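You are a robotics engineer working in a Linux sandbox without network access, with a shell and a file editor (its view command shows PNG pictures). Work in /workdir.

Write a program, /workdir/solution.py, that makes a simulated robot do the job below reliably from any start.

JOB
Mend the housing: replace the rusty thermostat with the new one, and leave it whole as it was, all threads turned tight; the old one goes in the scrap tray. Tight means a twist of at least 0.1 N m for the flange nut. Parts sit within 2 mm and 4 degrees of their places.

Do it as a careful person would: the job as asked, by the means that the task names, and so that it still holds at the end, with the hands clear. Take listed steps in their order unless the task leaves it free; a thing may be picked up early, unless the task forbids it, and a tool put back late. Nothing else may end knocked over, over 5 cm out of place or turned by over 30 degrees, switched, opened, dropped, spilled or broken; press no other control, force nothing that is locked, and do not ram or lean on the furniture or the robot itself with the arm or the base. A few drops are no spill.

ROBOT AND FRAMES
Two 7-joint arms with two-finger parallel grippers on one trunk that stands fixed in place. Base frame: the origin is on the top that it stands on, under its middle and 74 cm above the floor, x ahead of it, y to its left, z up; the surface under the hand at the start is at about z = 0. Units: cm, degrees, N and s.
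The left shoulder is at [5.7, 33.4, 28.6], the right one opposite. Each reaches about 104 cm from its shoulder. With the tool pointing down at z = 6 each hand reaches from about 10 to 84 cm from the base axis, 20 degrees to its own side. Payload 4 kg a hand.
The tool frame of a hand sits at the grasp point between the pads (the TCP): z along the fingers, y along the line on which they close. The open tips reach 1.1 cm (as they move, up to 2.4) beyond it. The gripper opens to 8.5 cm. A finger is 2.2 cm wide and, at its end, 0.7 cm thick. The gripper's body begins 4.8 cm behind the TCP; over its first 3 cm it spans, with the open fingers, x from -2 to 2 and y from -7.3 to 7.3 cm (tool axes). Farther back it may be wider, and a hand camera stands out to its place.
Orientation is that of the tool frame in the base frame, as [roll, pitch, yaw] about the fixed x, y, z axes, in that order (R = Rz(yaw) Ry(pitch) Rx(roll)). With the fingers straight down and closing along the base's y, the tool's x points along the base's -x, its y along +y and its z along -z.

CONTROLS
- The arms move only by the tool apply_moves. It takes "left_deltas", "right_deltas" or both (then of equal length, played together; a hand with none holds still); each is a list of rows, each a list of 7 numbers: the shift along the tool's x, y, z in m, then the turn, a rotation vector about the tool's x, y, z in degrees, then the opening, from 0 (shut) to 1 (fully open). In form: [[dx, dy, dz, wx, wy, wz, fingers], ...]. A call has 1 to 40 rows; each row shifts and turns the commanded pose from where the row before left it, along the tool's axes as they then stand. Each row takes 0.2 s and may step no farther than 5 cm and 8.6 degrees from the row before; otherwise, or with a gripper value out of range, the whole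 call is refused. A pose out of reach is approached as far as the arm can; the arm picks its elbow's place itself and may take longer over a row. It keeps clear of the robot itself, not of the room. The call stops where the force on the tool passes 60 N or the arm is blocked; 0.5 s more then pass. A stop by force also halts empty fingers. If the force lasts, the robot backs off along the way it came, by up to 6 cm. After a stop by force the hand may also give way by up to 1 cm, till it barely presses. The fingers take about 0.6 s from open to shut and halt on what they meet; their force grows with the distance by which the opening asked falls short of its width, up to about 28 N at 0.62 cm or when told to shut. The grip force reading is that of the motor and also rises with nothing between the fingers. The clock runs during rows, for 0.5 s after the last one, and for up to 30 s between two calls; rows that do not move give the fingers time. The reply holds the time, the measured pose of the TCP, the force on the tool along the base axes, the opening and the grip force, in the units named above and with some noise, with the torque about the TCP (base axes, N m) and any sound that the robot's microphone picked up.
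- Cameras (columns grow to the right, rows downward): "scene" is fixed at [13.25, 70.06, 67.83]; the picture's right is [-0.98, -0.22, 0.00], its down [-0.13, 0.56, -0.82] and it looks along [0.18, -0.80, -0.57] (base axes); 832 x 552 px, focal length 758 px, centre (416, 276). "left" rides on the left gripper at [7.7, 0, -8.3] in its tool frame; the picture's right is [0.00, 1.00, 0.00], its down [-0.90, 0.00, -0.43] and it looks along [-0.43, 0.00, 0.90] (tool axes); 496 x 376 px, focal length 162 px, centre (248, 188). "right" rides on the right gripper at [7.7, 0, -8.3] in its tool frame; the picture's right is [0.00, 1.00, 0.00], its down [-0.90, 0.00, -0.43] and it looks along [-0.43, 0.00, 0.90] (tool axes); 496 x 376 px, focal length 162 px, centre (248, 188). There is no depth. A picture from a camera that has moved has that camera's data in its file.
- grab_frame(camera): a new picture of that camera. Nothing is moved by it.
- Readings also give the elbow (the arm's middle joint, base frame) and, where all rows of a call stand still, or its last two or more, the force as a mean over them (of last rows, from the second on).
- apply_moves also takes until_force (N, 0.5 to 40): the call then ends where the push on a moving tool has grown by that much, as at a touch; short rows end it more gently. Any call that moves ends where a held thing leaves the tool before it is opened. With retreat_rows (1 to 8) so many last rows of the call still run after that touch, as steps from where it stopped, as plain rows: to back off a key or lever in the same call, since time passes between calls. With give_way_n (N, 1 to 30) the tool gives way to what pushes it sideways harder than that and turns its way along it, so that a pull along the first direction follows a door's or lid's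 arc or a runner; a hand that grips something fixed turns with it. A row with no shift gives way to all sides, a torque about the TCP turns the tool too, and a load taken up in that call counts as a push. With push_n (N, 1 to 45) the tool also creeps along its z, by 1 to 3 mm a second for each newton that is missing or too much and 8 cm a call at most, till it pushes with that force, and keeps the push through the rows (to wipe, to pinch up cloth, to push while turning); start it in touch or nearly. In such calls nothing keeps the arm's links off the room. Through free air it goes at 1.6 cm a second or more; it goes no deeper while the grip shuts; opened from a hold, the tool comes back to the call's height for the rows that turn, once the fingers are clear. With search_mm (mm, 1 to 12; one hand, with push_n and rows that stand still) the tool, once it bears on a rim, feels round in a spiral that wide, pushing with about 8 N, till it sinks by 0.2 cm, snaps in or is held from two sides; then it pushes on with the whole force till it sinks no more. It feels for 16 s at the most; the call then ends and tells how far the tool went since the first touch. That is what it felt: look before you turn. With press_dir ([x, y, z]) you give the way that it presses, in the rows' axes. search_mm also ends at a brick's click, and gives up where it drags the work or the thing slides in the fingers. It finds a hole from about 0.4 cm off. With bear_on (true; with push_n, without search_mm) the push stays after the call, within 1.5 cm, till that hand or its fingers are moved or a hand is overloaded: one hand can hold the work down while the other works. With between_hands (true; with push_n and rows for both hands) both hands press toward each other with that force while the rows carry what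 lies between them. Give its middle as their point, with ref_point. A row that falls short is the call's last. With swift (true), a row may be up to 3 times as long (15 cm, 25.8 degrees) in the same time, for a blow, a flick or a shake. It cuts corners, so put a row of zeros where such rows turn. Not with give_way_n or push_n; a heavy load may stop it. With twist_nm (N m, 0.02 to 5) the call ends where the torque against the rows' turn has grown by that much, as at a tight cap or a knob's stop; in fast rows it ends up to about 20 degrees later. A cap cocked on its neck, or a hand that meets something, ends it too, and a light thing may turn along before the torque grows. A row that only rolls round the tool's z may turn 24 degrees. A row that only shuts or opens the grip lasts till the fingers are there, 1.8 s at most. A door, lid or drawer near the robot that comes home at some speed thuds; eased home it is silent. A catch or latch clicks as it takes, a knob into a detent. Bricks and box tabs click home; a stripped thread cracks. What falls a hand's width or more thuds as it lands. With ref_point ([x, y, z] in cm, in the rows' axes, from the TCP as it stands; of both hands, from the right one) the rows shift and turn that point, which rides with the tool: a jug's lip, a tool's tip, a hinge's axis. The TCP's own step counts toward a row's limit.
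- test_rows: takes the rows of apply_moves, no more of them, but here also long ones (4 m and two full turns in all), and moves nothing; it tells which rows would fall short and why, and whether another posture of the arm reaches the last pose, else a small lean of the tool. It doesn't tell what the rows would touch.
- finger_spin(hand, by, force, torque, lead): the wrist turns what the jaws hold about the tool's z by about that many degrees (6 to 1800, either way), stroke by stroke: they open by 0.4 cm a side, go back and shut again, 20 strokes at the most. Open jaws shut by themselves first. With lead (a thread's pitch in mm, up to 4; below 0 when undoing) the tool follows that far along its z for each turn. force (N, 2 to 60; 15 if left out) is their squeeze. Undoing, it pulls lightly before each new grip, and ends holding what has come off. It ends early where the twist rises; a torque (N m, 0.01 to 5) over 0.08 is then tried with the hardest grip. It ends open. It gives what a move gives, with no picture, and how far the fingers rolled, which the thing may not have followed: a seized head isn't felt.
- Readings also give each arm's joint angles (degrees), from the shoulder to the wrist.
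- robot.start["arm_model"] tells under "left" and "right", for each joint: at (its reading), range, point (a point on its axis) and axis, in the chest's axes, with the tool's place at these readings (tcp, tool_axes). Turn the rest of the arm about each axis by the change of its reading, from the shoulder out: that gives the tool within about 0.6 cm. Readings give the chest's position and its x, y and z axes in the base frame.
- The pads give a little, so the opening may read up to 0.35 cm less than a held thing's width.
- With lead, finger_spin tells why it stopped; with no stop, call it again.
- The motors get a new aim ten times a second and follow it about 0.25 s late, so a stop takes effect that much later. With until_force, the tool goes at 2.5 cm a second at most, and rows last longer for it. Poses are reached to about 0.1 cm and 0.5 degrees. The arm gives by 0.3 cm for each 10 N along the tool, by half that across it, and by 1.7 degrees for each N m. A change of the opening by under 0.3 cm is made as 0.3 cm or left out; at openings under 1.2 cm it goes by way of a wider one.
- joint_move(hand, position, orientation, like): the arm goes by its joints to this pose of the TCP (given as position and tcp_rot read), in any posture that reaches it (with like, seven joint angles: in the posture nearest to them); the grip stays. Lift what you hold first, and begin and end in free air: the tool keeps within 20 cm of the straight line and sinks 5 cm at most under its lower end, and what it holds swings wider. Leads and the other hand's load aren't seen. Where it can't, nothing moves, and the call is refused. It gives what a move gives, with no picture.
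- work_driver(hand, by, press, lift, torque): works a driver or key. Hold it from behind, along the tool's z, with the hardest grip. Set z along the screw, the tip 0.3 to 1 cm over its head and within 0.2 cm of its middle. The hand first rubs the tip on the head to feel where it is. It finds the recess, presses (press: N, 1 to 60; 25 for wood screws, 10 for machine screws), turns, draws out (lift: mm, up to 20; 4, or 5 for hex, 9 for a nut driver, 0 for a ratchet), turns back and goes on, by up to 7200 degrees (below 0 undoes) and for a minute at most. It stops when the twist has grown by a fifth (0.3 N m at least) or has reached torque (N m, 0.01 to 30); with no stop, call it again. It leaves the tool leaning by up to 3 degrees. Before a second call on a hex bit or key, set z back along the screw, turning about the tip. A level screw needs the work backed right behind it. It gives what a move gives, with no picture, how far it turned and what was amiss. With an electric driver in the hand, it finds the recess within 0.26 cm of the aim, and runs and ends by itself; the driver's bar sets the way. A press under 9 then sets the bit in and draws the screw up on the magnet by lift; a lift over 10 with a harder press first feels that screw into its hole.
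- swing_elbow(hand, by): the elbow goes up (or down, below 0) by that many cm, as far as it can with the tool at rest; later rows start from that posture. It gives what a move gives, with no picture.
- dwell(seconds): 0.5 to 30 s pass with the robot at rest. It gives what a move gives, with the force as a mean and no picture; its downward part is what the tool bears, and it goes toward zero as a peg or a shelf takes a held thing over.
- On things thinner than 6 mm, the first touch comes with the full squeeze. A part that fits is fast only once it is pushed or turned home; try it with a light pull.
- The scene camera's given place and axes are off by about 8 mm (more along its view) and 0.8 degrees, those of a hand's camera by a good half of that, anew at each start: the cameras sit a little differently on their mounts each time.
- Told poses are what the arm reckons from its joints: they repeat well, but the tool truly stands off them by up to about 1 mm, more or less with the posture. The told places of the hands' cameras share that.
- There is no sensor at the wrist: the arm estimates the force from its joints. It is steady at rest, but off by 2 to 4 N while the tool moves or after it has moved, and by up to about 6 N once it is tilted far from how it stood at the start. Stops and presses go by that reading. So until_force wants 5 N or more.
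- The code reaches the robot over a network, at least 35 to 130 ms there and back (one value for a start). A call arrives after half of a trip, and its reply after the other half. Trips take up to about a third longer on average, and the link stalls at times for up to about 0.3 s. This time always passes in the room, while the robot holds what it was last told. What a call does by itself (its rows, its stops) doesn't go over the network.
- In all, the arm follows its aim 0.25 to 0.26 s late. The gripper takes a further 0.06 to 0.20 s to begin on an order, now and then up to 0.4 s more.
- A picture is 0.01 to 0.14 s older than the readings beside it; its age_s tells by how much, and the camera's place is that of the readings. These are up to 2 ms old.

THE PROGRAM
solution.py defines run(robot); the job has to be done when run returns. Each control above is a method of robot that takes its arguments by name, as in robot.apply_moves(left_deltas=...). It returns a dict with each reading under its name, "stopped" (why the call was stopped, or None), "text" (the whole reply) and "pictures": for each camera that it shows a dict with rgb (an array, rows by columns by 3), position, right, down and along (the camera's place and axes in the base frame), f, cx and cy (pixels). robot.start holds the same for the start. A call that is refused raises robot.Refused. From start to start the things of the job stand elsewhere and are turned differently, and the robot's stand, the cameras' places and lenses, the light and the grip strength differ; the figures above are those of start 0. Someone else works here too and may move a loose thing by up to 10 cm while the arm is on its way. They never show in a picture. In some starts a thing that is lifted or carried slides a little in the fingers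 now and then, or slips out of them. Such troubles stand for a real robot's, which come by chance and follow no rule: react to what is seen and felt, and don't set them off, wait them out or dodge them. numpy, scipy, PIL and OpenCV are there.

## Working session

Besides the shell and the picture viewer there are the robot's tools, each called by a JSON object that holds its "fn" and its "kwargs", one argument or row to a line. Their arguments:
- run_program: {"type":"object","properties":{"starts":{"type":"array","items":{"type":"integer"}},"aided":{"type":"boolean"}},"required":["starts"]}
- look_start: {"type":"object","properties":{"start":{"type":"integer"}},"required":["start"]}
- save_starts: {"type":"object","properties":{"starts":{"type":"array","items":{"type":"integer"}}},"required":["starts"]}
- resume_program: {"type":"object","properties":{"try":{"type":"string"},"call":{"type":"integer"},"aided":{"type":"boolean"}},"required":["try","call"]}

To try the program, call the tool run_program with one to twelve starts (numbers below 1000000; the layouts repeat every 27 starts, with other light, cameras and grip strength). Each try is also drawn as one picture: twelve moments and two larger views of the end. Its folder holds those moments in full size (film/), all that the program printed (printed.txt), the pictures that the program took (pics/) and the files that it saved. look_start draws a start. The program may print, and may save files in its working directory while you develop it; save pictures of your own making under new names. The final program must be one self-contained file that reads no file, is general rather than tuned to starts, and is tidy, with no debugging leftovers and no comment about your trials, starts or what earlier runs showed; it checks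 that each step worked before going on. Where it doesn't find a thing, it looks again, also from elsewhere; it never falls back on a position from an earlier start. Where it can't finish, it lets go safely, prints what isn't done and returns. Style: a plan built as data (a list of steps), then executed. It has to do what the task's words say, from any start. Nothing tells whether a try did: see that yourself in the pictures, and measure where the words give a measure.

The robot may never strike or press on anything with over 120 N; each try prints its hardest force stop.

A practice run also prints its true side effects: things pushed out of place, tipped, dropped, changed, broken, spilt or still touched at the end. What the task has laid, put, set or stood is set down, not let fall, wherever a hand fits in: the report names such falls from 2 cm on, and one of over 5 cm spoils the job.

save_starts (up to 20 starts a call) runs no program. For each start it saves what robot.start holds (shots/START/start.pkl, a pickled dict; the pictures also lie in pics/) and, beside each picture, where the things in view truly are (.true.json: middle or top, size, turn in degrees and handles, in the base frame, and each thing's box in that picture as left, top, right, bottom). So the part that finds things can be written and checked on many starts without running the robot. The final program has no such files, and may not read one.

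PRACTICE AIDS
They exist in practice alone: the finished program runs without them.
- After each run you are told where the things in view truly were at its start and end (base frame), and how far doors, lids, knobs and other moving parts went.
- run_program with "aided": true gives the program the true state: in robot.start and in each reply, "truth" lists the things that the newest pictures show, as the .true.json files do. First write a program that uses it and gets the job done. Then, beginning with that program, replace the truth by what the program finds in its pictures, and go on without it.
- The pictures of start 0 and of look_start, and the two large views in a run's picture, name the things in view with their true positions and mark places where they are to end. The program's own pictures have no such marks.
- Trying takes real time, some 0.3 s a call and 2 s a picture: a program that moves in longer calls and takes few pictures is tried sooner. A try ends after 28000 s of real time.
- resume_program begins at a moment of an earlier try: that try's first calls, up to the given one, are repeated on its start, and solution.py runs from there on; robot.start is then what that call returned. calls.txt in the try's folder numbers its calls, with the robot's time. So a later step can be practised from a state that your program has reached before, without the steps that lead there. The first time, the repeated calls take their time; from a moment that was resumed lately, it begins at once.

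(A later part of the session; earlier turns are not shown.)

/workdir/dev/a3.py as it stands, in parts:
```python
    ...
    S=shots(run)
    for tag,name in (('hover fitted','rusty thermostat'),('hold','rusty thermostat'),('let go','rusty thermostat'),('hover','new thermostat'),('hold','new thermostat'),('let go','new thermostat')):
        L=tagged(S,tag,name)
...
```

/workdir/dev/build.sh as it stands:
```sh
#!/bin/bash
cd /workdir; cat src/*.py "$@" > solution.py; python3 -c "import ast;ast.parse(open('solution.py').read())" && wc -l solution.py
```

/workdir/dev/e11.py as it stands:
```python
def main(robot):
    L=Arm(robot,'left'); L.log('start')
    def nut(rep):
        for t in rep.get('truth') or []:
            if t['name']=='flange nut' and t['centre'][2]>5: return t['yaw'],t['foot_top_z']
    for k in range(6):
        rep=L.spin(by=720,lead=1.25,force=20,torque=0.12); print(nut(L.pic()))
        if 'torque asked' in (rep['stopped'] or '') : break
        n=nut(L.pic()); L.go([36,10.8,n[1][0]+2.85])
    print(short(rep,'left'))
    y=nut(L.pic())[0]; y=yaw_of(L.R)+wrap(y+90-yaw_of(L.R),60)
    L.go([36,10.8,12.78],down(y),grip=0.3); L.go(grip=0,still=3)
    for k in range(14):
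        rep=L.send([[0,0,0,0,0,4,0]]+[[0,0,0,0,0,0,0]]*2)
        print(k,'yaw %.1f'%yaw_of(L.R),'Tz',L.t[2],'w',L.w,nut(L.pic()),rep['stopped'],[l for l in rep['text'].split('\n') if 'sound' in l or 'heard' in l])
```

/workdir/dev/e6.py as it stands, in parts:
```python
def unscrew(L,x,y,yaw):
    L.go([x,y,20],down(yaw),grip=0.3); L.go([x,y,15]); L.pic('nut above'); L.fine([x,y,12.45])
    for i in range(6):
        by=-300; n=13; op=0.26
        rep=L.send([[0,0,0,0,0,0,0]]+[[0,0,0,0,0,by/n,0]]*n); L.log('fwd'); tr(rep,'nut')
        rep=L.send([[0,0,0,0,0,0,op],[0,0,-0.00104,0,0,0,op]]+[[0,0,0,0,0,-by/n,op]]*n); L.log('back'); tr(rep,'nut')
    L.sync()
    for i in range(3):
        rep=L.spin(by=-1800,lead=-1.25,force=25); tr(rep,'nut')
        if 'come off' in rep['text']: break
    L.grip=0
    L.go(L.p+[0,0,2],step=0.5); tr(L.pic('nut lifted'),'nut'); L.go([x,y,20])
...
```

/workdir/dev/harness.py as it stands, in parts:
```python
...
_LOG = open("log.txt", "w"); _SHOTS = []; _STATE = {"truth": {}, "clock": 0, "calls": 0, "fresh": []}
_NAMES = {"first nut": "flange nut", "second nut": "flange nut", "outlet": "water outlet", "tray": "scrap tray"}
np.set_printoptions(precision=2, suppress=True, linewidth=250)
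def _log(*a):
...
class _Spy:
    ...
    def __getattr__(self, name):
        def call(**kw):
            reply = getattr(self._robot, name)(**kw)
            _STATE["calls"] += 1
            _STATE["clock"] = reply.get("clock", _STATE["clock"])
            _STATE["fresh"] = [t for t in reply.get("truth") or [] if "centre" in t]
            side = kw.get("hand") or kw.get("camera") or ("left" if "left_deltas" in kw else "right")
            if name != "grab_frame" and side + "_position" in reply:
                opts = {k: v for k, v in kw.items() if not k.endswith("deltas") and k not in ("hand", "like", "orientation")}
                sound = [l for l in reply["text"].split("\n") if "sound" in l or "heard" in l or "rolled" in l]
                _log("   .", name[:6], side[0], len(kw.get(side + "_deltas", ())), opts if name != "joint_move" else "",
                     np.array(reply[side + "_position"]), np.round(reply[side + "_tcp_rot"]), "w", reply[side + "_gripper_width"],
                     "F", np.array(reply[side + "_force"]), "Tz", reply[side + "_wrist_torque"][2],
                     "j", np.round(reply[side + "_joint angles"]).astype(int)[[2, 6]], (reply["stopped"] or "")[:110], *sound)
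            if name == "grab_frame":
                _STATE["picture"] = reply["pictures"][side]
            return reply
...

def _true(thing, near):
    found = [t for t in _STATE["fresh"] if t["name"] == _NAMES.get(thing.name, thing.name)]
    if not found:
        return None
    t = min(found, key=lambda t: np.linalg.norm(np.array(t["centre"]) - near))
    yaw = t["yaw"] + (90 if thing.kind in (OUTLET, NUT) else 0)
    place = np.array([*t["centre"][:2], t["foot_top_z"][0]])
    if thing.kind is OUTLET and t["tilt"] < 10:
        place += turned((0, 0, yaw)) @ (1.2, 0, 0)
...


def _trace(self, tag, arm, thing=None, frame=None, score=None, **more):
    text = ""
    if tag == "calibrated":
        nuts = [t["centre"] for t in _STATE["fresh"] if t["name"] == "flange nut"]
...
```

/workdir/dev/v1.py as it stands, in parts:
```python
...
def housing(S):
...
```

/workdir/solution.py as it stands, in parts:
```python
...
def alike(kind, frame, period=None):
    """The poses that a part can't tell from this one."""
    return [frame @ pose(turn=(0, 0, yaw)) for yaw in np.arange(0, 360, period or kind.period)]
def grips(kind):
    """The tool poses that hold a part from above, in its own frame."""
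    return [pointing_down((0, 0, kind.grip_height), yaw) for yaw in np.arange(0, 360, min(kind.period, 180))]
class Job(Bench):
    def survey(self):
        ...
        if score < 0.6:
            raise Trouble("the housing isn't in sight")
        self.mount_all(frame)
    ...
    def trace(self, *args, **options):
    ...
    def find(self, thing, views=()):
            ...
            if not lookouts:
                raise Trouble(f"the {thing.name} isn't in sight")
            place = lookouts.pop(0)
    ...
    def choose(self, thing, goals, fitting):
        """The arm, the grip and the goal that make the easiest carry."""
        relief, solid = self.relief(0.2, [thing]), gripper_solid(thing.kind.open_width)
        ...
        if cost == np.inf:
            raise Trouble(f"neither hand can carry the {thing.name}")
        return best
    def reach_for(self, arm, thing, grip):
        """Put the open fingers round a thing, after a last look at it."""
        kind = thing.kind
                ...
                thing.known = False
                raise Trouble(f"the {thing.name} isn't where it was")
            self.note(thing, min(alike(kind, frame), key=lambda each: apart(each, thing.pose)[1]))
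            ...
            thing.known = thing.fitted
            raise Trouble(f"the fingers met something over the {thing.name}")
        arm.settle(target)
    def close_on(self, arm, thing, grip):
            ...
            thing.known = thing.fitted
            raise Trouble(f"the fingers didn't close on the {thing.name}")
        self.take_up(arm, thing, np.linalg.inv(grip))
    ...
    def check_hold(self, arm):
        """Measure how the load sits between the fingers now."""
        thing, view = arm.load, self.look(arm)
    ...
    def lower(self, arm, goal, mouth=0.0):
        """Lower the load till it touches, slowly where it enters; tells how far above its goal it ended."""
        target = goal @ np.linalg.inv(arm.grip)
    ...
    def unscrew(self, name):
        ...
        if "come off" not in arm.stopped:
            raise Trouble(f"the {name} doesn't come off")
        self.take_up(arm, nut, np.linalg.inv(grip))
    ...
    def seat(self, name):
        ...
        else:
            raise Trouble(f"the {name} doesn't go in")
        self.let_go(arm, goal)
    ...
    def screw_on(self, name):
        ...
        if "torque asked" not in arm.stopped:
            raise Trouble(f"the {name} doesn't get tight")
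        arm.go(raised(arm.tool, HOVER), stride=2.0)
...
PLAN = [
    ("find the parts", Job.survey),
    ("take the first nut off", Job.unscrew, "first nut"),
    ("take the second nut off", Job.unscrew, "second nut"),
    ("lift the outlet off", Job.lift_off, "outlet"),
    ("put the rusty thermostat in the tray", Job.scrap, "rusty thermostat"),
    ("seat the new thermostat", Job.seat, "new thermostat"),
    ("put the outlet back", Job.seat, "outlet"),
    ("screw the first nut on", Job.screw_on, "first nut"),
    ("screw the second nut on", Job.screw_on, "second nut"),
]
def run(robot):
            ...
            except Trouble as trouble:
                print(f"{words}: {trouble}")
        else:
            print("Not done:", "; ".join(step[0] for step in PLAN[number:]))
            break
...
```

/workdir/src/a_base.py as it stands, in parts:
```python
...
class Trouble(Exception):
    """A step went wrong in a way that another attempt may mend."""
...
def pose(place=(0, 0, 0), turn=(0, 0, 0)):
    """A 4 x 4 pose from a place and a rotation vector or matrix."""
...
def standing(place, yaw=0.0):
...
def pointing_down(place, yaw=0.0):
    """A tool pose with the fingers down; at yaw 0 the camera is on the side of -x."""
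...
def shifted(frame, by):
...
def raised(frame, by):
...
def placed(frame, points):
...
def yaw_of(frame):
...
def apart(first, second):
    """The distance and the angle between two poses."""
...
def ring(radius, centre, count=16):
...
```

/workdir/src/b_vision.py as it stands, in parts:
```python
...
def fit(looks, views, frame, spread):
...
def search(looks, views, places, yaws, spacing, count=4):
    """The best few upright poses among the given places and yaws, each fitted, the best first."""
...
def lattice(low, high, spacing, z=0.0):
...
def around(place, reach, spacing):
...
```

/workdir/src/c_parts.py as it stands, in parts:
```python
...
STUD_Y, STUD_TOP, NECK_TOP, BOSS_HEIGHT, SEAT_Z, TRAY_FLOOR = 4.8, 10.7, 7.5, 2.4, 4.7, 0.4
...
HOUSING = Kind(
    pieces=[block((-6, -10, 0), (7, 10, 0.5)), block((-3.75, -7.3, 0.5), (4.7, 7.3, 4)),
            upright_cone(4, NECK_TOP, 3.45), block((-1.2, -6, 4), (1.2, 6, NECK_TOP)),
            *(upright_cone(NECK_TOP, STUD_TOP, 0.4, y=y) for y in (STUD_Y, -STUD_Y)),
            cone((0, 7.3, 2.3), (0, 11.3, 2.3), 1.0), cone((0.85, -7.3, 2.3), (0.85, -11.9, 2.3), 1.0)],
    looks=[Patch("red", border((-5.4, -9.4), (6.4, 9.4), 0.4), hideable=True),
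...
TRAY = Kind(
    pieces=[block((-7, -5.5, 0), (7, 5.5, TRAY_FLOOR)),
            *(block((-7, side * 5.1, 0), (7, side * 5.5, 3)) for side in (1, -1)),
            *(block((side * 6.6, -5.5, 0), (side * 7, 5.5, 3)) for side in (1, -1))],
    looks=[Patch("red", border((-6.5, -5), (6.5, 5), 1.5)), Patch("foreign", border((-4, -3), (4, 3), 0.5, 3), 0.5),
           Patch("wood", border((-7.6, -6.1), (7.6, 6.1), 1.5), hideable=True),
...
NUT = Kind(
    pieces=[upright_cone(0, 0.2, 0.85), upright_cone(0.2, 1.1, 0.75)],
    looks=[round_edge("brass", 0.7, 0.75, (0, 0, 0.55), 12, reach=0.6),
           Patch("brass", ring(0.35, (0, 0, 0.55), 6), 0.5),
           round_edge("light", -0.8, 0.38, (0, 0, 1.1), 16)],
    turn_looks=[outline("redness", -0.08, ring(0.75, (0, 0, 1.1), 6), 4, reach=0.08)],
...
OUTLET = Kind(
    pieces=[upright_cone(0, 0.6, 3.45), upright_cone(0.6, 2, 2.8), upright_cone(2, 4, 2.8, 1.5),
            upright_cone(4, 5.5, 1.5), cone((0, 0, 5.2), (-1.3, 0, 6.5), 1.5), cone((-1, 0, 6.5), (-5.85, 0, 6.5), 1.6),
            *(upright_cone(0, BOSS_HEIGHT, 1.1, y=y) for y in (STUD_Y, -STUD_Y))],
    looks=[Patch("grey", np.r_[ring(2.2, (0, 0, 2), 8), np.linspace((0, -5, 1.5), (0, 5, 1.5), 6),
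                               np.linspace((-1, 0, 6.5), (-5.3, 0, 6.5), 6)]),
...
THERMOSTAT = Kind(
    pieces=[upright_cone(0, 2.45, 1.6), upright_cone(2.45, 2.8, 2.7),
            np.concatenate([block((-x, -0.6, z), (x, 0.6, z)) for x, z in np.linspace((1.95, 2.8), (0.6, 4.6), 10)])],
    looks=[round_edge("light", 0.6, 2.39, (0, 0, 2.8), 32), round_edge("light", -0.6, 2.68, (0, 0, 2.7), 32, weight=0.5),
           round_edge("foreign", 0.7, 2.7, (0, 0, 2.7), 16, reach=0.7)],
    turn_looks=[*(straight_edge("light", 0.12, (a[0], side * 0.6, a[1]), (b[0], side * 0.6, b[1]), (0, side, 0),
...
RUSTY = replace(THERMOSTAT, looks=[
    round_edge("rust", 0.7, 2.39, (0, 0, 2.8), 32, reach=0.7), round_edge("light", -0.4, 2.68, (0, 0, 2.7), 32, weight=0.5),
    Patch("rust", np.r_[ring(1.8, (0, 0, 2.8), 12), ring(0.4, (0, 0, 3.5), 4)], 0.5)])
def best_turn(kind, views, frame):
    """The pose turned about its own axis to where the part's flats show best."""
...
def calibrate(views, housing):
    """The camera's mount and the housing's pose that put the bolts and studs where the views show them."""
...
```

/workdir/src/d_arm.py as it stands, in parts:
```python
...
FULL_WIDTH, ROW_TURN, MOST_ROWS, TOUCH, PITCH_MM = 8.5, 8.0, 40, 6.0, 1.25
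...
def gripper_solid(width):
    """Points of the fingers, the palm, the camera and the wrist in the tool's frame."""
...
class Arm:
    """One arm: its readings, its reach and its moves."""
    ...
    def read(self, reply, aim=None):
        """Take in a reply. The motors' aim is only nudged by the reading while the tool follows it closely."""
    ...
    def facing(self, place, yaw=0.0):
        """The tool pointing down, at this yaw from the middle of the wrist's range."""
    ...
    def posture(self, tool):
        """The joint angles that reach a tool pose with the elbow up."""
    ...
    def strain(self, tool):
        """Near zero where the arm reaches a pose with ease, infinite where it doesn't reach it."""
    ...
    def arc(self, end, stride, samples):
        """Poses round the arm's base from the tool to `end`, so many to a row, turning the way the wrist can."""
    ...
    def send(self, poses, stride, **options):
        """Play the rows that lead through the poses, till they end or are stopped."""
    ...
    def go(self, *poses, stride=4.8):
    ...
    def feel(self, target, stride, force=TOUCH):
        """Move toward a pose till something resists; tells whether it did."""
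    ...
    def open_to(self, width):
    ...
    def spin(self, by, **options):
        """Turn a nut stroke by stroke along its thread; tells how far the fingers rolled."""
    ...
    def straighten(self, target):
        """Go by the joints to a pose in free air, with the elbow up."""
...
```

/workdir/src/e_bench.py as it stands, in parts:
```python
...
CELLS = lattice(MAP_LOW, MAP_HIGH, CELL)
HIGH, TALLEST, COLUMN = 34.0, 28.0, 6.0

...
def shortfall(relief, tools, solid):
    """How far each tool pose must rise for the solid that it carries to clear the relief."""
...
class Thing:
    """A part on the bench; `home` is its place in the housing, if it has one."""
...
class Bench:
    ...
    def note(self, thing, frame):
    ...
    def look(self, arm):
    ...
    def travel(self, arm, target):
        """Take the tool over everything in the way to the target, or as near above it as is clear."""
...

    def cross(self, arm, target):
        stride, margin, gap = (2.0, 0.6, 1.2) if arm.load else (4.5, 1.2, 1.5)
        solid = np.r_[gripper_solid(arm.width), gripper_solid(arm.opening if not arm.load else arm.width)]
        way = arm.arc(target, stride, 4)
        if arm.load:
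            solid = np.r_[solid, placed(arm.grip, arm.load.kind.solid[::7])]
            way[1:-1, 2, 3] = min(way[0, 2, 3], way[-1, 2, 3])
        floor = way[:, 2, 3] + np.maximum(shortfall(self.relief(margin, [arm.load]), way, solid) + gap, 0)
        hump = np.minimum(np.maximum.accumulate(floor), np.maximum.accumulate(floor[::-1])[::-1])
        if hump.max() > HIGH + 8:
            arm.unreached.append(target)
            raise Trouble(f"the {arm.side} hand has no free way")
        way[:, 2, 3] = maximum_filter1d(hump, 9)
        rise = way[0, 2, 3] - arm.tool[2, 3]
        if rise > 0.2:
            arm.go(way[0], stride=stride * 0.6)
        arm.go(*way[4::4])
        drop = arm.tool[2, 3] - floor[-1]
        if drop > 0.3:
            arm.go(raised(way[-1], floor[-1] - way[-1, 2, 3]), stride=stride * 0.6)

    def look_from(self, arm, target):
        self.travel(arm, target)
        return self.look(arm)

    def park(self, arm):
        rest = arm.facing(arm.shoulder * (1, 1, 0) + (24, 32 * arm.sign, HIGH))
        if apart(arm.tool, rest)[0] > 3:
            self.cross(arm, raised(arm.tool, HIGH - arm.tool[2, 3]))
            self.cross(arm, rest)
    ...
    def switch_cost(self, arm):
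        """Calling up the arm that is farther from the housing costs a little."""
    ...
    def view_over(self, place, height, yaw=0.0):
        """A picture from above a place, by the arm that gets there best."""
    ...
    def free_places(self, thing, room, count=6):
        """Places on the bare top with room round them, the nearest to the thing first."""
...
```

```bash
cd /workdir && python3 - <<'E'
s=open('src/e_bench.py').read()
a=s.index("    def cross(self, arm, target):"); b=s.index("    def look_from(self")
s=s[:a]+'''    def cross(self, arm, target):
        stride, gap = (2.0, 1.2) if arm.load else (4.5, 1.5)
        way, solid = arm.arc(target, stride, 4), gripper_solid(arm.width)
        if arm.load:
            solid = np.r_[solid, placed(arm.grip, arm.load.kind.solid[::7])]
            way[1:-1, 2, 3] = min(way[0, 2, 3], way[-1, 2, 3])
        else:
            solid = np.r_[solid, gripper_solid(arm.opening)]
            way[1:-1, 2, 3] = np.maximum(way[1:-1, 2, 3], LOW if apart(arm.tool, target)[0] > 6 else 0)
        for margin in (0.6 if arm.load else 1.2, 0.2):
            floor = way[:, 2, 3] + np.maximum(shortfall(self.relief(margin, [arm.load]), way, solid) + gap, 0)
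            if floor.max() < HIGH + 8:
                break
        else:
            arm.unreached.append(target)
            raise Trouble(f"the {arm.side} hand has no free way")
        hump = np.minimum(np.maximum.accumulate(floor), np.maximum.accumulate(floor[::-1])[::-1])
        way[:, 2, 3] = maximum_filter1d(hump, 9)
        if way[0, 2, 3] > arm.aim[2, 3] + 0.2:
            arm.go(way[0], stride=stride * 0.6)
        arm.go(*way[4::4])
        if way[-1, 2, 3] > floor[-1] + 0.3:
            arm.feel(raised(way[-1], floor[-1] - way[-1, 2, 3]), 0.5, 2 * TOUCH)

'''+s[b:]
s=s.replace("HIGH, TALLEST, COLUMN = 34.0, 28.0, 6.0","LOW, HIGH, TALLEST, COLUMN = 12.0, 34.0, 28.0, 5.0")
s=s.replace("(24, 32 * arm.sign, HIGH)","(30, 26 * arm.sign, HIGH)")
s=s.replace("self.cross(arm, raised(arm.tool, HIGH - arm.tool[2, 3]))","self.cross(arm, raised(arm.aim, HIGH - arm.aim[2, 3]))")
open('src/e_bench.py','w').write(s)
E
cat > src/f_job.py <<'E'


# ---------------------------------------------------------------- the job

HOVER, SEATED_NM, SNUG_NM = 5.0, 0.15, 0.25
CALIBRATION_VIEWS = [(0, 30, 0), (-9, 20, 0), (0, 20, 0), (9, 20, 0), (0, 20, 45), (0, 20, 90), (0, 20, -45), (0, 20, -90)]


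def alike(kind, frame, period=None):
    """The poses that a part can't tell from this one."""
    return [frame @ pose(turn=(0, 0, yaw)) for yaw in np.arange(0, 360, period or kind.period)]


def grips(kind):
    """The tool poses that hold a part from above, in its own frame."""
    return [pointing_down((0, 0, kind.grip_height), yaw) for yaw in np.arange(0, 360, min(kind.period, 180))]


class Job(Bench):
    def survey(self):
        for arm in self.arms:
            arm.go(shifted(arm.tool, (0, 3 * arm.sign, max(HIGH + 2 - arm.tool[2, 3], 0))))
        for arm in self.arms:
            arm.straighten(pointing_down(arm.shoulder * (1, 1, 0) + (30, -6 * arm.sign, HIGH), 180))
        views = [self.look(arm) for arm in self.arms]
        frame, score = search(HOUSING.looks, views, lattice((12, -30), (54, 36), 1.5).reshape(-1, 3),
                              np.arange(0, 360, 15), 1.5)[0]
        self.trace("housing", None, score=score)
        if score < HOUSING.least:
            raise Trouble("the housing isn't in sight")
        self.mount_all(frame)
        for arm in self.arms:
            centre = self.housing.pose[:3, 3]
            views = [self.look_from(arm, arm.facing(centre + (0, aside, height), yaw))
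                     for aside, height, yaw in CALIBRATION_VIEWS]
            arm.mount, frame = calibrate(views, self.housing.pose)
            if arm is self.arms[0]:
                self.mount_all(frame)
            else:
                offset = self.housing.pose[:3, 3] - frame[:3, 3]
                arm.trim, arm.tool, arm.aim = arm.trim + offset, shifted(arm.tool, offset), shifted(arm.aim, offset)
            self.trace("calibrated", arm, frame=frame)
        for name in ("tray", "new thermostat"):
            self.find(self.things[name], views[:4])

    def mount_all(self, frame):
        self.note(self.housing, frame)
        for thing in self.things.values():
            if thing.fitted:
                self.note(thing, frame @ thing.home)

    def spot(self, thing, views, places, spacing):
        kind = thing.kind
        for other in self.things.values():
            if other is not thing and other.known and other.kind is kind:
                places = places[np.linalg.norm(places - other.pose[:3, 3], axis=1) > 1.5]
        yaws = [0] if kind.turn_looks else np.arange(0, kind.period, 12)
        frame, score = search(kind.looks, views, places, yaws, spacing, 3)[0]
        return best_turn(kind, views, frame), score

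    def find(self, thing, views=()):
        spacing = thing.kind.spacing
        everywhere = lattice((4, -46), (60, 56), spacing).reshape(-1, 3)
        centre = self.housing.pose[:3, 3]
        lookouts = [centre + (x, y, 0) for x, y in ((-8, 18), (-8, -18), (6, 26), (6, -26), (-14, 0))]
        if thing.pose is not None:
            lookouts.insert(0, thing.pose[:3, 3])
        while True:
            if views:
                frame, score = self.spot(thing, views, everywhere, spacing)
                self.trace("find", None, thing=thing, frame=frame, score=score)
                if score > 0.75 * thing.kind.least:
                    return self.note(thing, frame)
            if not lookouts:
                raise Trouble(f"the {thing.name} isn't in sight")
            place = lookouts.pop(0)
            views = [view for view in (self.view_over(place, 22, yaw) for yaw in (-40, 40)) if view]

    def choose(self, thing, goals, fitting):
        """The arm, the grip and the goal that make the easiest carry."""
        relief, solid = self.relief(0.2, [thing]), gripper_solid(thing.kind.open_width)
        options = []
        for arm, grip in product(self.arms, grips(thing.kind)):
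            start = thing.pose @ grip
            cost = arm.strain(start) + self.switch_cost(arm)
            if cost == np.inf or not thing.fitted and shortfall(relief, start, solid) > 0:
                continue
            for goal in goals:
                end = goal @ grip
                if fitting or shortfall(relief, end, solid) <= 0:
                    roll = abs(arm.posture(end)[6] - arm.posture(start)[6])
                    options.append((cost + arm.strain(end) + roll / 60 + apart(start, end)[0] / 4, arm, grip, goal))
        cost, *best = min(options, key=lambda option: option[0], default=(np.inf,))
        if cost == np.inf:
            raise Trouble(f"neither hand can carry the {thing.name}")
        return best

    def reach_for(self, arm, thing, grip):
        """Put the open fingers round a thing, after a last look at it."""
        kind = thing.kind
        arm.opening = kind.open_width
        view = self.look_from(arm, raised(thing.pose @ grip, HOVER))
        if not thing.fitted:
            frame, score = self.spot(thing, [view], around(thing.pose[:3, 3], 1.6, 0.4), 0.4)
            self.trace("hover", arm, thing=thing, frame=frame, score=score)
            if score < kind.least:
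                thing.known = False
                raise Trouble(f"the {thing.name} isn't where it was")
            self.note(thing, min(alike(kind, frame), key=lambda each: apart(each, thing.pose)[1]))
        self.trace("hover fitted", arm, thing=thing)
        target = thing.pose @ grip
        arm.go(raised(target, arm.aim[2, 3] - target[2, 3]), stride=1.5)
        if arm.feel(target, 0.5) and arm.feel(target, 0.2):
            thing.known = thing.fitted
            raise Trouble(f"the fingers met something over the {thing.name}")

    def close_on(self, arm, thing, grip):
        kind = thing.kind
        for turn in (25, 20, 0):
            arm.open_to(0)
            if kind is not NUT or not turn or not 0.07 < arm.width - kind.grip_width < 0.3:
                break
            arm.open_to(kind.open_width)
            arm.go(arm.aim @ pose(turn=(0, 0, -turn * arm.sign * np.sign(arm.joints[6]))))
        self.trace("closed", arm, thing=thing)
        if abs(arm.width - kind.grip_width) > 0.3:
            thing.known = thing.fitted
            raise Trouble(f"the fingers didn't close on the {thing.name}")
        self.take_up(arm, thing, np.linalg.inv(grip))

    def take_up(self, arm, thing, held):
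        arm.load, arm.grip, arm.opening, thing.fitted = thing, held, 0, False

    def check_hold(self, arm):
        """Measure how the load sits between the fingers now."""
        thing, view = arm.load, self.look(arm)
        spread = (0.1, 0.1, 0.4, 0, 0, 1) if thing.kind is OUTLET else (0, 0, 0.4, 0, 0, 0)
        frame, score = fit(thing.kind.looks, [view], arm.tool @ arm.grip, spread)
        self.trace("hold", arm, thing=thing, frame=frame, score=score)
        if score > (0.8 if thing.kind is OUTLET else 0.3):
            arm.grip = np.linalg.inv(arm.tool) @ frame

    def carry(self, arm, goal):
        for _ in range(2):
            self.travel(arm, raised(goal @ np.linalg.inv(arm.grip), 1.0))
            self.check_hold(arm)

    def lower(self, arm, goal, mouth=0.0):
        """Lower the load till it touches, slowly where it enters; tells how far above its goal it ended."""
        target = goal @ np.linalg.inv(arm.grip)
        arm.go(raised(target, arm.aim[2, 3] - target[2, 3]), stride=1.5)
        for height, stride in ((mouth + 0.4, 0.4), (mouth - 0.4, 0.1), (0.4, 0.3), (-0.8, 0.1)):
            if arm.aim[2, 3] > target[2, 3] + height + 0.05 and arm.feel(raised(target, height), stride):
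                break
        self.trace("lowered", arm, thing=arm.load, frame=goal)
        return arm.tool[2, 3] - target[2, 3]

    def let_go(self, arm, frame):
        thing, arm.load = arm.load, None
        arm.open_to(thing.kind.open_width)
        self.note(thing, frame)
        arm.go(raised(arm.aim, HOVER), stride=2.0)
        view = self.look(arm)
        found, score = fit(thing.kind.looks, [view], frame, (0.2, 0.2, 0, 0, 0, 0 if thing.kind.turn_looks else 2))
        self.trace("let go", arm, thing=thing, frame=found, score=score)
        return found, score

    def fetch(self, thing, goals, fitting):
        if not thing.known:
            self.find(thing)
        arm, grip, goal = self.choose(thing, goals(), fitting)
        self.reach_for(arm, thing, grip)
        self.close_on(arm, thing, grip)
        return arm, goal

    def parking(self, thing):
        room = 6.0 if thing.kind is NUT else 10.0
        return [goal for place in self.free_places(thing, room)
                for goal in alike(thing.kind, standing(place, yaw_of(thing.pose)), 30)]

    def set_down(self, arm, goal):
        thing = arm.load
        self.carry(arm, goal)
        self.lower(arm, goal)
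        self.note(thing, self.let_go(arm, goal)[0])

    def unscrew(self, name):
        nut = self.things[name]
        if not nut.fitted:
            return nut.known or self.find(nut)
        arm, grip, _ = self.choose(nut, self.parking(nut), False)
        self.reach_for(arm, nut, grip)
        for _ in range(6):
            arm.spin(-1800, force=25)
            self.trace("spun", arm, thing=nut)
            if arm.stopped:
                break
        if "come off" not in arm.stopped:
            raise Trouble(f"the {name} doesn't come off")
        self.take_up(arm, nut, np.linalg.inv(grip))
        self.check_hold(arm)
        nut.pose = arm.tool @ arm.grip
        goals = self.parking(nut)
        self.set_down(arm, min(goals, key=lambda goal: self.place_cost(arm, goal)))

    def place_cost(self, arm, goal):
        end = goal @ np.linalg.inv(arm.grip)
        return arm.strain(end) + abs(arm.posture(end)[6] - arm.joints[6]) / 120 + apart(arm.tool, end)[0] / 4

    def lift_off(self, name):
        thing = self.things[name]
        if thing.fitted:
            self.set_down(*self.fetch(thing, lambda: self.parking(thing), False))

    def scrap(self, name):
        thing, tray = self.things[name], self.things["tray"]
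        self.find(tray)
        arm, goal = self.fetch(thing, lambda: alike(thing.kind, raised(tray.pose, TRAY_FLOOR), 15), False)
        self.set_down(arm, goal)

    def seat(self, name):
        thing = self.things[name]
        home = self.housing.pose @ thing.home
        arm, goal = self.fetch(thing, lambda: alike(thing.kind, home), True)
        self.carry(arm, goal)
        mouth = STUD_TOP - NECK_TOP if thing.kind is OUTLET else 0.4
        for offset in [(0, 0, 0), *ring(0.12, 0, 4), *ring(0.24, 0, 8)]:
            left = self.lower(arm, shifted(goal, offset), mouth)
            if left < (0.5 if thing.kind is OUTLET else 0.3):
                break
            arm.go(raised(arm.aim, 0.6), stride=0.3)
            self.check_hold(arm)
        else:
            raise Trouble(f"the {name} doesn't go in")
        self.let_go(arm, goal)
        thing.fitted = True

    def screw_on(self, name):
        nut = self.things[name]
        home = self.housing.pose @ nut.home
        mouth = raised(home, STUD_TOP - home[2, 3])
        arm, goal = self.fetch(nut, lambda: alike(NUT, mouth, 30), True)
        self.carry(arm, goal)
        for offset in [(0, 0, 0), *ring(0.15, 0, 4)]:
            self.lower(arm, shifted(goal, offset))
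            arm.send([arm.aim @ pose(turn=(0, 0, 96))], 1.0, push_n=TOUCH)
            self.trace("turned", arm, thing=nut)
            height = arm.tool[2, 3]
            arm.feel(raised(arm.aim, 0.9), 0.1)
            self.trace("pulled", arm, thing=nut, rise=arm.tool[2, 3] - height)
            if arm.tool[2, 3] < height + 0.4:
                break
            self.check_hold(arm)
        else:
            raise Trouble(f"the {name} doesn't catch its thread")
        arm.load = None
        arm.open_to(2.2)
        self.note(nut, home)
        nut.fitted = True
        arm.go(pointing_down(mouth[:3, 3] + (0, 0, NUT.grip_height - 0.2), yaw_of(arm.aim)), stride=0.5)
        stops = 0
        for _ in range(8):
            rolled = arm.spin(1800, force=20, torque=SEATED_NM)
            self.trace("spun", arm, thing=nut, rolled=rolled)
            stops = "torque asked" in arm.stopped and (stops + 1 if rolled < 60 else 1)
            if stops == 2:
                break
        else:
            raise Trouble(f"the {name} doesn't get tight")
        arm.spin(40, force=20, torque=SNUG_NM)
        self.trace("snug", arm, thing=nut)
        arm.go(raised(arm.aim, HOVER), stride=2.0)
        self.look(arm)
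        self.trace("screwed", arm, thing=nut)

    def recover(self):
        for arm in self.arms:
            if arm.load:
                arm.load.pose = arm.tool @ arm.grip
                self.set_down(arm, min(self.parking(arm.load), key=lambda goal: self.place_cost(arm, goal)))
            elif arm.tool[2, 3] < HIGH - 6:
                arm.open_to(max(arm.width + 1.0, 2.2))
                arm.go(raised(arm.aim, HOVER), stride=2.0)

    def leave(self):
        for arm in self.arms:
            self.park(arm)


PLAN = [
    ("find the parts", Job.survey),
    ("take the first nut off", Job.unscrew, "first nut"),
    ("take the second nut off", Job.unscrew, "second nut"),
    ("lift the outlet off", Job.lift_off, "outlet"),
    ("put the rusty thermostat in the tray", Job.scrap, "rusty thermostat"),
    ("seat the new thermostat", Job.seat, "new thermostat"),
    ("put the outlet back", Job.seat, "outlet"),
    ("screw the first nut on", Job.screw_on, "first nut"),
    ("screw the second nut on", Job.screw_on, "second nut"),
]


def run(robot):
    job = Job(robot, [
        Thing("housing", HOUSING), Thing("tray", TRAY),
        Thing("first nut", NUT, standing((0, STUD_Y, NECK_TOP + BOSS_HEIGHT)), fitted=True),
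        Thing("second nut", NUT, standing((0, -STUD_Y, NECK_TOP + BOSS_HEIGHT)), fitted=True),
        Thing("outlet", OUTLET, standing((0, 0, NECK_TOP)), fitted=True),
        Thing("rusty thermostat", RUSTY, standing((0, 0, SEAT_Z), 90), fitted=True),
        Thing("new thermostat", THERMOSTAT, standing((0, 0, SEAT_Z), 90))])
    for number, (words, action, *names) in enumerate(PLAN):
        for attempt in range(4):
            try:
                job.recover()  if attempt else None
                action(job, *names)
                break
            except Trouble as trouble:
                print(f"{words}: {trouble}")
        else:
            print("Not done:", "; ".join(step[0] for step in PLAN[number:]))
            break
    job.leave()
E
python3 - <<'E'
s=open('/workdir/dev/harness.py').read()
s=s.replace('''            if name == "grab_frame":
''','''            _watch()
            if name == "grab_frame":
''')
s=s.replace('''def _true(thing, near):''','''_SEEN = {}


def _watch():
    job = _STATE.get("job")
    if not job or not hasattr(job, "things"):
        return
    loads = []
    for arm in job.arms:
        if arm.load is not None:
            loads.append(_NAMES.get(arm.load.name, arm.load.name))
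            true = _true(arm.load, (arm.tool @ arm.grip)[:3, 3])
            _SEEN["pending", arm.side] = (arm.load, true)
    for name in ("water outlet", "new thermostat", "rusty thermostat", "scrap tray", "flange nut"):
        now = [(*t["centre"], t["tilt"]) for t in _STATE["fresh"] if t["name"] == name]
        if len(now) == (2 if name == "flange nut" else 1):
            old = _SEEN.get(name)
            if old and name not in loads and _SEEN.get(("free", name)):
                for n in now:
                    if min(np.linalg.norm(np.subtract(n, o)[:3]) + abs(n[3] - o[3]) / 10 for o in old) > 0.8:
                        _log("MOVED", name, old, "->", now)
            _SEEN[name] = now
            _SEEN["free", name] = name not in loads


_read = Arm.read


def _spied_read(arm, reply, aim=None):
    _read(arm, reply, aim)
    load, true = _SEEN.pop(("pending", arm.side), (None, None))
    if load is not None and load is arm.load:
        true = _true(load, (arm.tool @ arm.grip)[:3, 3])
        if true:
            inhand = arm.tool[:3, :3].T @ (true[0] - arm.tool[:3, 3])
            old = _SEEN.get(("inhand", arm.side))
            if old and old[0] is load and old[3] == _STATE["calls"] - 1 - _STATE.get("grabs", 0) and (np.linalg.norm(inhand - old[1]) > 0.28 or abs(true[2] - old[2]) > 2):
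                _log("SLIDE", load.name, old[1], old[2], "->", inhand, true[2], "at", true[0], "w", arm.width)
            _SEEN["inhand", arm.side] = (load, inhand, true[2], _STATE["calls"])
    _STATE["grabs"] = 0


Arm.read = _spied_read


def _true(thing, near):''')
s=s.replace('''                _STATE["picture"] = reply["pictures"][side]''','''                _STATE["picture"] = reply["pictures"][side]; _STATE["grabs"] = _STATE.get("grabs", 0) + 1''')
open('/workdir/dev/harness.py','w').write(s)
E
dev/build.sh dev/harness.py
```

```text
1189 solution.py
```

{"fn": "run_program", "kwargs": {
  "starts": [27,28,29,30,31,32,33,34,35,36,37,38],
  "aided": true
}}

```text
start 27: the program ran to its end; ended at 1087 s after 229 calls; force stops 0; side effects: none; picture: runs/018_start27/film.png
truly, at the start (base frame, cm): new thermostat middle [21.8, 13.7, 2.3], turned 158.0 degrees; water outlet middle [34.8, 6.0, 11.5], turned -90.0 degrees; flange nut middle [36.0, 10.8, 10.5], turned -90.0 degrees; flange nut middle [36.0, 1.2, 10.5], turned -90.0 degrees; scrap tray top [20.0, -13.0, 0.4], turned -105.0 degrees; scrap tray middle [20.0, -13.0, 1.5], turned -105.0 degrees; leaflet middle [65.0, 2.7, 13.3], turned -98.0 degrees
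truly, at the end (base frame, cm): water outlet middle [34.8, 5.9, 11.5], turned -90.0 degrees; flange nut middle [36.0, 10.8, 10.5], turned -170.0 degrees; flange nut middle [36.0, 1.2, 10.5], turned 173.0 degrees; rusty thermostat middle [19.8, -12.7, 2.7], turned -120.0 degrees; scrap tray top [20.0, -13.0, 0.4], turned -105.0 degrees
end 1087.5 s, 229 calls, 54 pictures, cpu 11

start 28: the program ran to its end; ended at 1180 s after 277 calls; force stops 0; side effects: none; picture: runs/018_start28/film.png
truly, at the start (base frame, cm): new thermostat middle [22.9, 22.5, 2.3], turned 118.0 degrees; water outlet middle [29.8, 11.0, 11.5], turned -90.0 degrees; flange nut middle [31.0, 15.8, 10.5], turned -90.0 degrees; flange nut middle [31.0, 6.2, 10.5], turned -90.0 degrees; scrap tray top [16.5, -6.2, 0.4], turned -62.0 degrees; leaflet middle [51.1, 6.5, 13.3], turned -95.0 degrees; scrap tray middle [16.5, -6.2, 1.5], turned -62.0 degrees
truly, at the end (base frame, cm): water outlet middle [29.8, 11.1, 11.5], turned -90.0 degrees; flange nut middle [31.0, 15.8, 10.5], turned -80.0 degrees; flange nut middle [31.0, 6.2, 10.5], turned 144.0 degrees; rusty thermostat middle [16.6, -5.8, 2.7], turned -76.0 degrees; scrap tray top [16.5, -6.2, 0.4], turned -62.0 degrees; thread seal bottle middle [69.0, -43.5, 8.7], turned -81.0 degrees
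seat the new thermostat: the new thermostat slipped out
put the outlet back: the outlet isn't where it was
put the outlet back: the right hand has no free way
end 1179.6 s, 277 calls, 63 pictures, cpu 16

start 29: the program ran to its end; ended at 1091 s after 223 calls; force stops 0; side effects: none; picture: runs/018_start29/film.png
truly, at the start (base frame, cm): new thermostat middle [14.3, 18.4, 2.3], turned 171.0 degrees; water outlet middle [24.8, 1.0, 11.5], turned -90.0 degrees; flange nut middle [26.0, 5.8, 10.5], turned -90.0 degrees; flange nut middle [26.0, -3.8, 10.5], turned -90.0 degrees; scrap tray top [22.4, -27.3, 0.4], turned -111.0 degrees; leaflet middle [52.0, 11.0, 13.3], turned -71.0 degrees; scrap tray middle [22.4, -27.3, 1.5], turned -111.0 degrees; rust loosener can middle [65.2, -41.0, 11.0], turned -95.0 degrees
truly, at the end (base frame, cm): new thermostat middle [26.0, 0.9, 7.0], turned 90.0 degrees; water outlet middle [24.8, 1.0, 11.5], turned -90.0 degrees; flange nut middle [26.0, 5.8, 10.5], turned 179.0 degrees; flange nut middle [26.0, -3.8, 10.5], turned 156.0 degrees; rusty thermostat middle [22.5, -27.0, 2.7], turned -111.0 degrees; scrap tray top [22.4, -27.3, 0.4], turned -111.0 degrees; thread seal bottle middle [64.0, -53.5, 8.7], turned -81.0 degrees; rust loosener can middle [65.2, -41.0, 11.0], turned -95.0 degrees
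end 1091.3 s, 223 calls, 54 pictures, cpu 11

start 30: the program ran to its end; ended at 1100 s after 228 calls; force stops 0; side effects: none; picture: runs/018_start30/film.png
truly, at the start (base frame, cm): new thermostat middle [13.8, 24.1, 2.3], turned 107.0 degrees; water outlet middle [34.8, 6.0, 11.5], turned -90.0 degrees; flange nut middle [36.0, 10.8, 10.5], turned -90.0 degrees; flange nut middle [36.0, 1.2, 10.5], turned -90.0 degrees; scrap tray top [20.6, -17.3, 0.4], turned -57.0 degrees; scrap tray middle [20.6, -17.3, 1.5], turned -57.0 degrees; leaflet middle [59.4, 6.5, 13.3], turned -99.0 degrees
truly, at the end (base frame, cm): water outlet middle [34.8, 6.0, 11.5], turned -90.0 degrees; flange nut middle [36.0, 10.8, 10.5], turned -169.0 degrees; flange nut middle [36.0, 1.2, 10.5], turned 176.0 degrees; rusty thermostat middle [20.5, -17.0, 2.7], turned -118.0 degrees; scrap tray top [20.6, -17.3, 0.4], turned -57.0 degrees
end 1099.5 s, 228 calls, 54 pictures, cpu 11

start 31: the program ran to its end; ended at 1065 s after 225 calls; force stops 0; side effects: none; picture: runs/018_start31/film.png
truly, at the start (base frame, cm): new thermostat middle [29.6, 13.2, 2.3], turned 149.0 degrees; water outlet middle [34.8, -4.0, 11.5], turned -90.0 degrees; flange nut middle [36.0, 0.8, 10.5], turned -90.0 degrees; flange nut middle [36.0, -8.8, 10.5], turned -90.0 degrees; scrap tray top [19.7, 0.3, 0.4], turned 97.0 degrees; scrap tray middle [19.7, 0.3, 1.5], turned 97.0 degrees; leaflet middle [64.1, 0.0, 13.3], turned -96.0 degrees
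truly, at the end (base frame, cm): water outlet middle [34.8, -4.1, 11.5], turned -90.0 degrees; flange nut middle [36.0, 0.8, 10.5], turned 161.0 degrees; flange nut middle [36.0, -8.8, 10.5], turned 173.0 degrees; rusty thermostat middle [19.4, 0.4, 2.7], turned -113.0 degrees; scrap tray top [19.7, 0.3, 0.4], turned 97.0 degrees
end 1064.6 s, 225 calls, 55 pictures, cpu 11

start 32: the program ran to its end; ended at 1094 s after 228 calls; force stops 0; side effects: none; picture: runs/018_start32/film.png
truly, at the start (base frame, cm): new thermostat middle [23.5, 21.6, 2.3], turned -115.0 degrees; water outlet middle [29.8, 11.0, 11.5], turned -90.0 degrees; flange nut middle [31.0, 15.8, 10.5], turned -90.0 degrees; flange nut middle [31.0, 6.2, 10.5], turned -90.0 degrees; scrap tray top [15.7, 4.2, 0.4], turned 142.0 degrees; leaflet middle [60.5, 10.6, 13.3], turned -76.0 degrees; scrap tray middle [15.7, 4.2, 1.5], turned 142.0 degrees
truly, at the end (base frame, cm): new thermostat middle [31.0, 11.0, 7.0], turned -90.0 degrees; water outlet middle [29.8, 11.1, 11.5], turned -90.0 degrees; flange nut middle [31.0, 15.8, 10.5], turned -172.0 degrees; flange nut middle [31.0, 6.2, 10.5], turned -160.0 degrees; rusty thermostat middle [15.5, 4.4, 2.7], turned -112.0 degrees; scrap tray top [15.7, 4.2, 0.4], turned 142.0 degrees; thread seal bottle middle [69.0, -43.5, 8.7], turned -81.0 degrees
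end 1094.5 s, 228 calls, 54 pictures, cpu 11

start 33: the program ran to its end; ended at 1103 s after 225 calls; force stops 0; side effects: none; picture: runs/018_start33/film.png
truly, at the start (base frame, cm): new thermostat middle [27.6, 16.7, 2.3], turned -65.0 degrees; water outlet middle [34.8, 1.0, 11.5], turned -90.0 degrees; flange nut middle [36.0, 5.8, 10.5], turned -90.0 degrees; flange nut middle [36.0, -3.8, 10.5], turned -90.0 degrees; scrap tray top [25.2, -12.8, 0.4], turned -74.0 degrees; leaflet middle [55.6, -12.7, 13.3], turned -96.0 degrees; scrap tray middle [25.2, -12.8, 1.5], turned -74.0 degrees
truly, at the end (base frame, cm): new thermostat middle [36.0, 1.1, 7.0], turned -90.0 degrees; water outlet middle [34.8, 1.1, 11.5], turned -90.0 degrees; flange nut middle [36.0, 5.8, 10.5], turned -172.0 degrees; flange nut middle [36.0, -3.8, 10.5], turned -159.0 degrees; rusty thermostat middle [25.2, -12.8, 2.7], turned -103.0 degrees; scrap tray top [25.2, -12.8, 0.4], turned -74.0 degrees
end 1102.6 s, 225 calls, 54 pictures, cpu 11

start 34: the program ran to its end; ended at 610 s after 146 calls; force stops 0; side effects: none; picture: runs/018_start34/film.png
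truly, at the start (base frame, cm): new thermostat middle [30.4, 31.2, 2.3], turned -151.0 degrees; water outlet middle [29.8, 11.0, 11.5], turned -90.0 degrees; flange nut middle [31.0, 15.8, 10.5], turned -90.0 degrees; flange nut middle [31.0, 6.2, 10.5], turned -90.0 degrees; scrap tray top [36.0, -9.9, 0.4], turned -127.0 degrees; leaflet middle [59.2, 17.7, 13.3], turned -88.0 degrees; scrap tray middle [36.0, -9.9, 1.5], turned -127.0 degrees
truly, at the end (base frame, cm): new thermostat middle [24.7, 31.1, 2.3], turned -155.0 degrees; water outlet middle [14.0, 1.7, 4.0], turned -120.0 degrees; flange nut middle [44.1, 16.1, 0.6], turned -151.0 degrees; flange nut middle [42.7, 7.6, 0.6], turned -139.0 degrees; rusty thermostat middle [36.3, -10.0, 2.7], turned -98.0 degrees; scrap tray top [36.0, -9.9, 0.4], turned -127.0 degrees; leaflet middle [59.2, 17.7, 13.3], turned -88.0 degrees
take the second nut off: the second nut slipped out
seat the new thermostat: the new thermostat isn't where it was
seat the new thermostat: the right hand didn't arrive: out of reach
seat the new thermostat: the right hand didn't arrive: out of reach
seat the new thermostat: the right hand didn't arrive: out of reach
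Not done: seat the new thermostat; put the outlet back; screw the first nut on; screw the second nut on
 "solution.py", line 1184, in run
    _run(_Spy(robot))
    ~~~~^^^^^^^^^^^^^
  File "solution.py", line 1025, in run
    job.leave()
    ~~~~~~~~~^^
  File "solution.py", line 990, in leave
    self.park(arm)
    ~~~~~~~~~^^^^^
  File "solution.py", line 675, in park
    self.cross(arm, raised(arm.aim, HIGH - arm.aim[2, 3]))
    ~~~~~~~~~~^^^^^^^^^^^^^^^^^^^^^^^^^^^^^^^^^^^^^^^^^^^^
  File "solution.py", line 663, in cross
    arm.go(way[0], stride=stride * 0.6)
    ~~~~~~^^^^^^^^^^^^^^^^^^^^^^^^^^^^^
  File "solution.py", line 540, in go
    raise Trouble(f"the {self.side} hand didn't arrive: {self.stopped or 'out of reach'}")
<run_path>.Trouble: the right hand didn't arrive: out of reach

end 610.4 s, 146 calls, 38 pictures, cpu 9

start 35: the program ran to its end; ended at 1082 s after 227 calls; force stops 0; side effects: none; picture: runs/018_start35/film.png
truly, at the start (base frame, cm): new thermostat middle [45.7, 20.6, 2.3], turned 33.0 degrees; water outlet middle [34.8, 11.0, 11.5], turned -90.0 degrees; flange nut middle [36.0, 15.8, 10.5], turned -90.0 degrees; flange nut middle [36.0, 6.2, 10.5], turned -90.0 degrees; scrap tray top [38.9, -15.2, 0.4], turned -86.0 degrees; scrap tray middle [38.9, -15.2, 1.5], turned -86.0 degrees; leaflet middle [63.9, -2.1, 13.3], turned -90.0 degrees
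truly, at the end (base frame, cm): water outlet middle [34.8, 11.1, 11.5], turned -90.0 degrees; flange nut middle [36.0, 15.8, 10.5], turned -171.0 degrees; flange nut middle [36.0, 6.2, 10.5], turned -156.0 degrees; rusty thermostat middle [38.8, -15.1, 2.7], turned -115.0 degrees; scrap tray top [38.9, -15.2, 0.4], turned -86.0 degrees
end 1082.1 s, 227 calls, 54 pictures, cpu 10

start 36: the program ran to its end; ended at 1129 s after 256 calls; force stops 0; side effects: none; picture: runs/018_start36/film.png
truly, at the start (base frame, cm): new thermostat middle [27.9, 15.4, 2.3], turned 175.0 degrees; water outlet middle [34.8, 16.0, 11.5], turned -90.0 degrees; flange nut middle [36.0, 20.8, 10.5], turned -90.0 degrees; flange nut middle [36.0, 11.2, 10.5], turned -90.0 degrees; scrap tray top [17.2, -1.7, 0.4], turned -70.0 degrees; leaflet middle [65.6, 22.5, 13.3], turned -90.0 degrees
truly, at the end (base frame, cm): water outlet middle [34.8, 15.9, 11.5], turned -90.0 degrees; flange nut middle [36.0, 20.8, 10.5], turned -174.0 degrees; flange nut middle [36.0, 11.2, 10.5], turned -176.0 degrees; rusty thermostat middle [17.2, -2.1, 2.7], turned -130.0 degrees; scrap tray top [17.2, -1.7, 0.4], turned -70.0 degrees
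put the rusty thermostat in the tray: the rusty thermostat slipped out
end 1129.1 s, 256 calls, 63 pictures, cpu 13

start 37: the program ran to its end; ended at 1105 s after 240 calls; force stops 0; side effects: none; picture: runs/018_start37/film.png
truly, at the start (base frame, cm): new thermostat middle [17.2, 29.0, 2.3], turned 18.0 degrees; water outlet middle [24.8, 11.0, 11.5], turned -90.0 degrees; flange nut middle [26.0, 15.8, 10.5], turned -90.0 degrees; flange nut middle [26.0, 6.2, 10.5], turned -90.0 degrees; scrap tray top [29.5, -16.9, 0.4], turned -115.0 degrees; leaflet middle [54.2, -1.3, 13.3], turned -93.0 degrees; scrap tray middle [29.5, -16.9, 1.5], turned -115.0 degrees
truly, at the end (base frame, cm): water outlet middle [24.8, 11.1, 11.5], turned -91.0 degrees; flange nut middle [26.0, 15.8, 10.5], turned -172.0 degrees; flange nut middle [26.0, 6.2, 10.5], turned -159.0 degrees; rusty thermostat middle [29.5, -16.6, 2.7], turned -116.0 degrees; scrap tray top [29.5, -16.9, 0.4], turned -115.0 degrees; thread seal bottle middle [64.0, -43.5, 8.7], turned -81.0 degrees
put the outlet back: the outlet isn't where it was
end 1105.4 s, 240 calls, 57 pictures, cpu 14

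start 38: the program ran to its end; ended at 1092 s after 236 calls; force stops 0; side effects: none; picture: runs/018_start38/film.png
truly, at the start (base frame, cm): new thermostat middle [20.4, 22.7, 2.3], turned -152.0 degrees; water outlet middle [34.8, 6.0, 11.5], turned -90.0 degrees; flange nut middle [36.0, 10.8, 10.5], turned -90.0 degrees; flange nut middle [36.0, 1.2, 10.5], turned -90.0 degrees; scrap tray top [19.6, -15.5, 0.4], turned -58.0 degrees; leaflet middle [58.6, 0.9, 13.3], turned -89.0 degrees; scrap tray middle [19.6, -15.5, 1.5], turned -58.0 degrees
truly, at the end (base frame, cm): new thermostat middle [36.0, 5.9, 7.0], turned -90.0 degrees; water outlet middle [34.8, 6.0, 11.5], turned -90.0 degrees; flange nut middle [36.0, 10.8, 10.5], turned 130.0 degrees; flange nut middle [36.0, 1.2, 10.5], turned 171.0 degrees; rusty thermostat middle [19.5, -15.3, 2.7], turned -118.0 degrees; scrap tray top [19.6, -15.5, 0.4], turned -58.0 degrees
put the outlet back: the outlet isn't where it was
end 1092.2 s, 236 calls, 57 pictures, cpu 14
```

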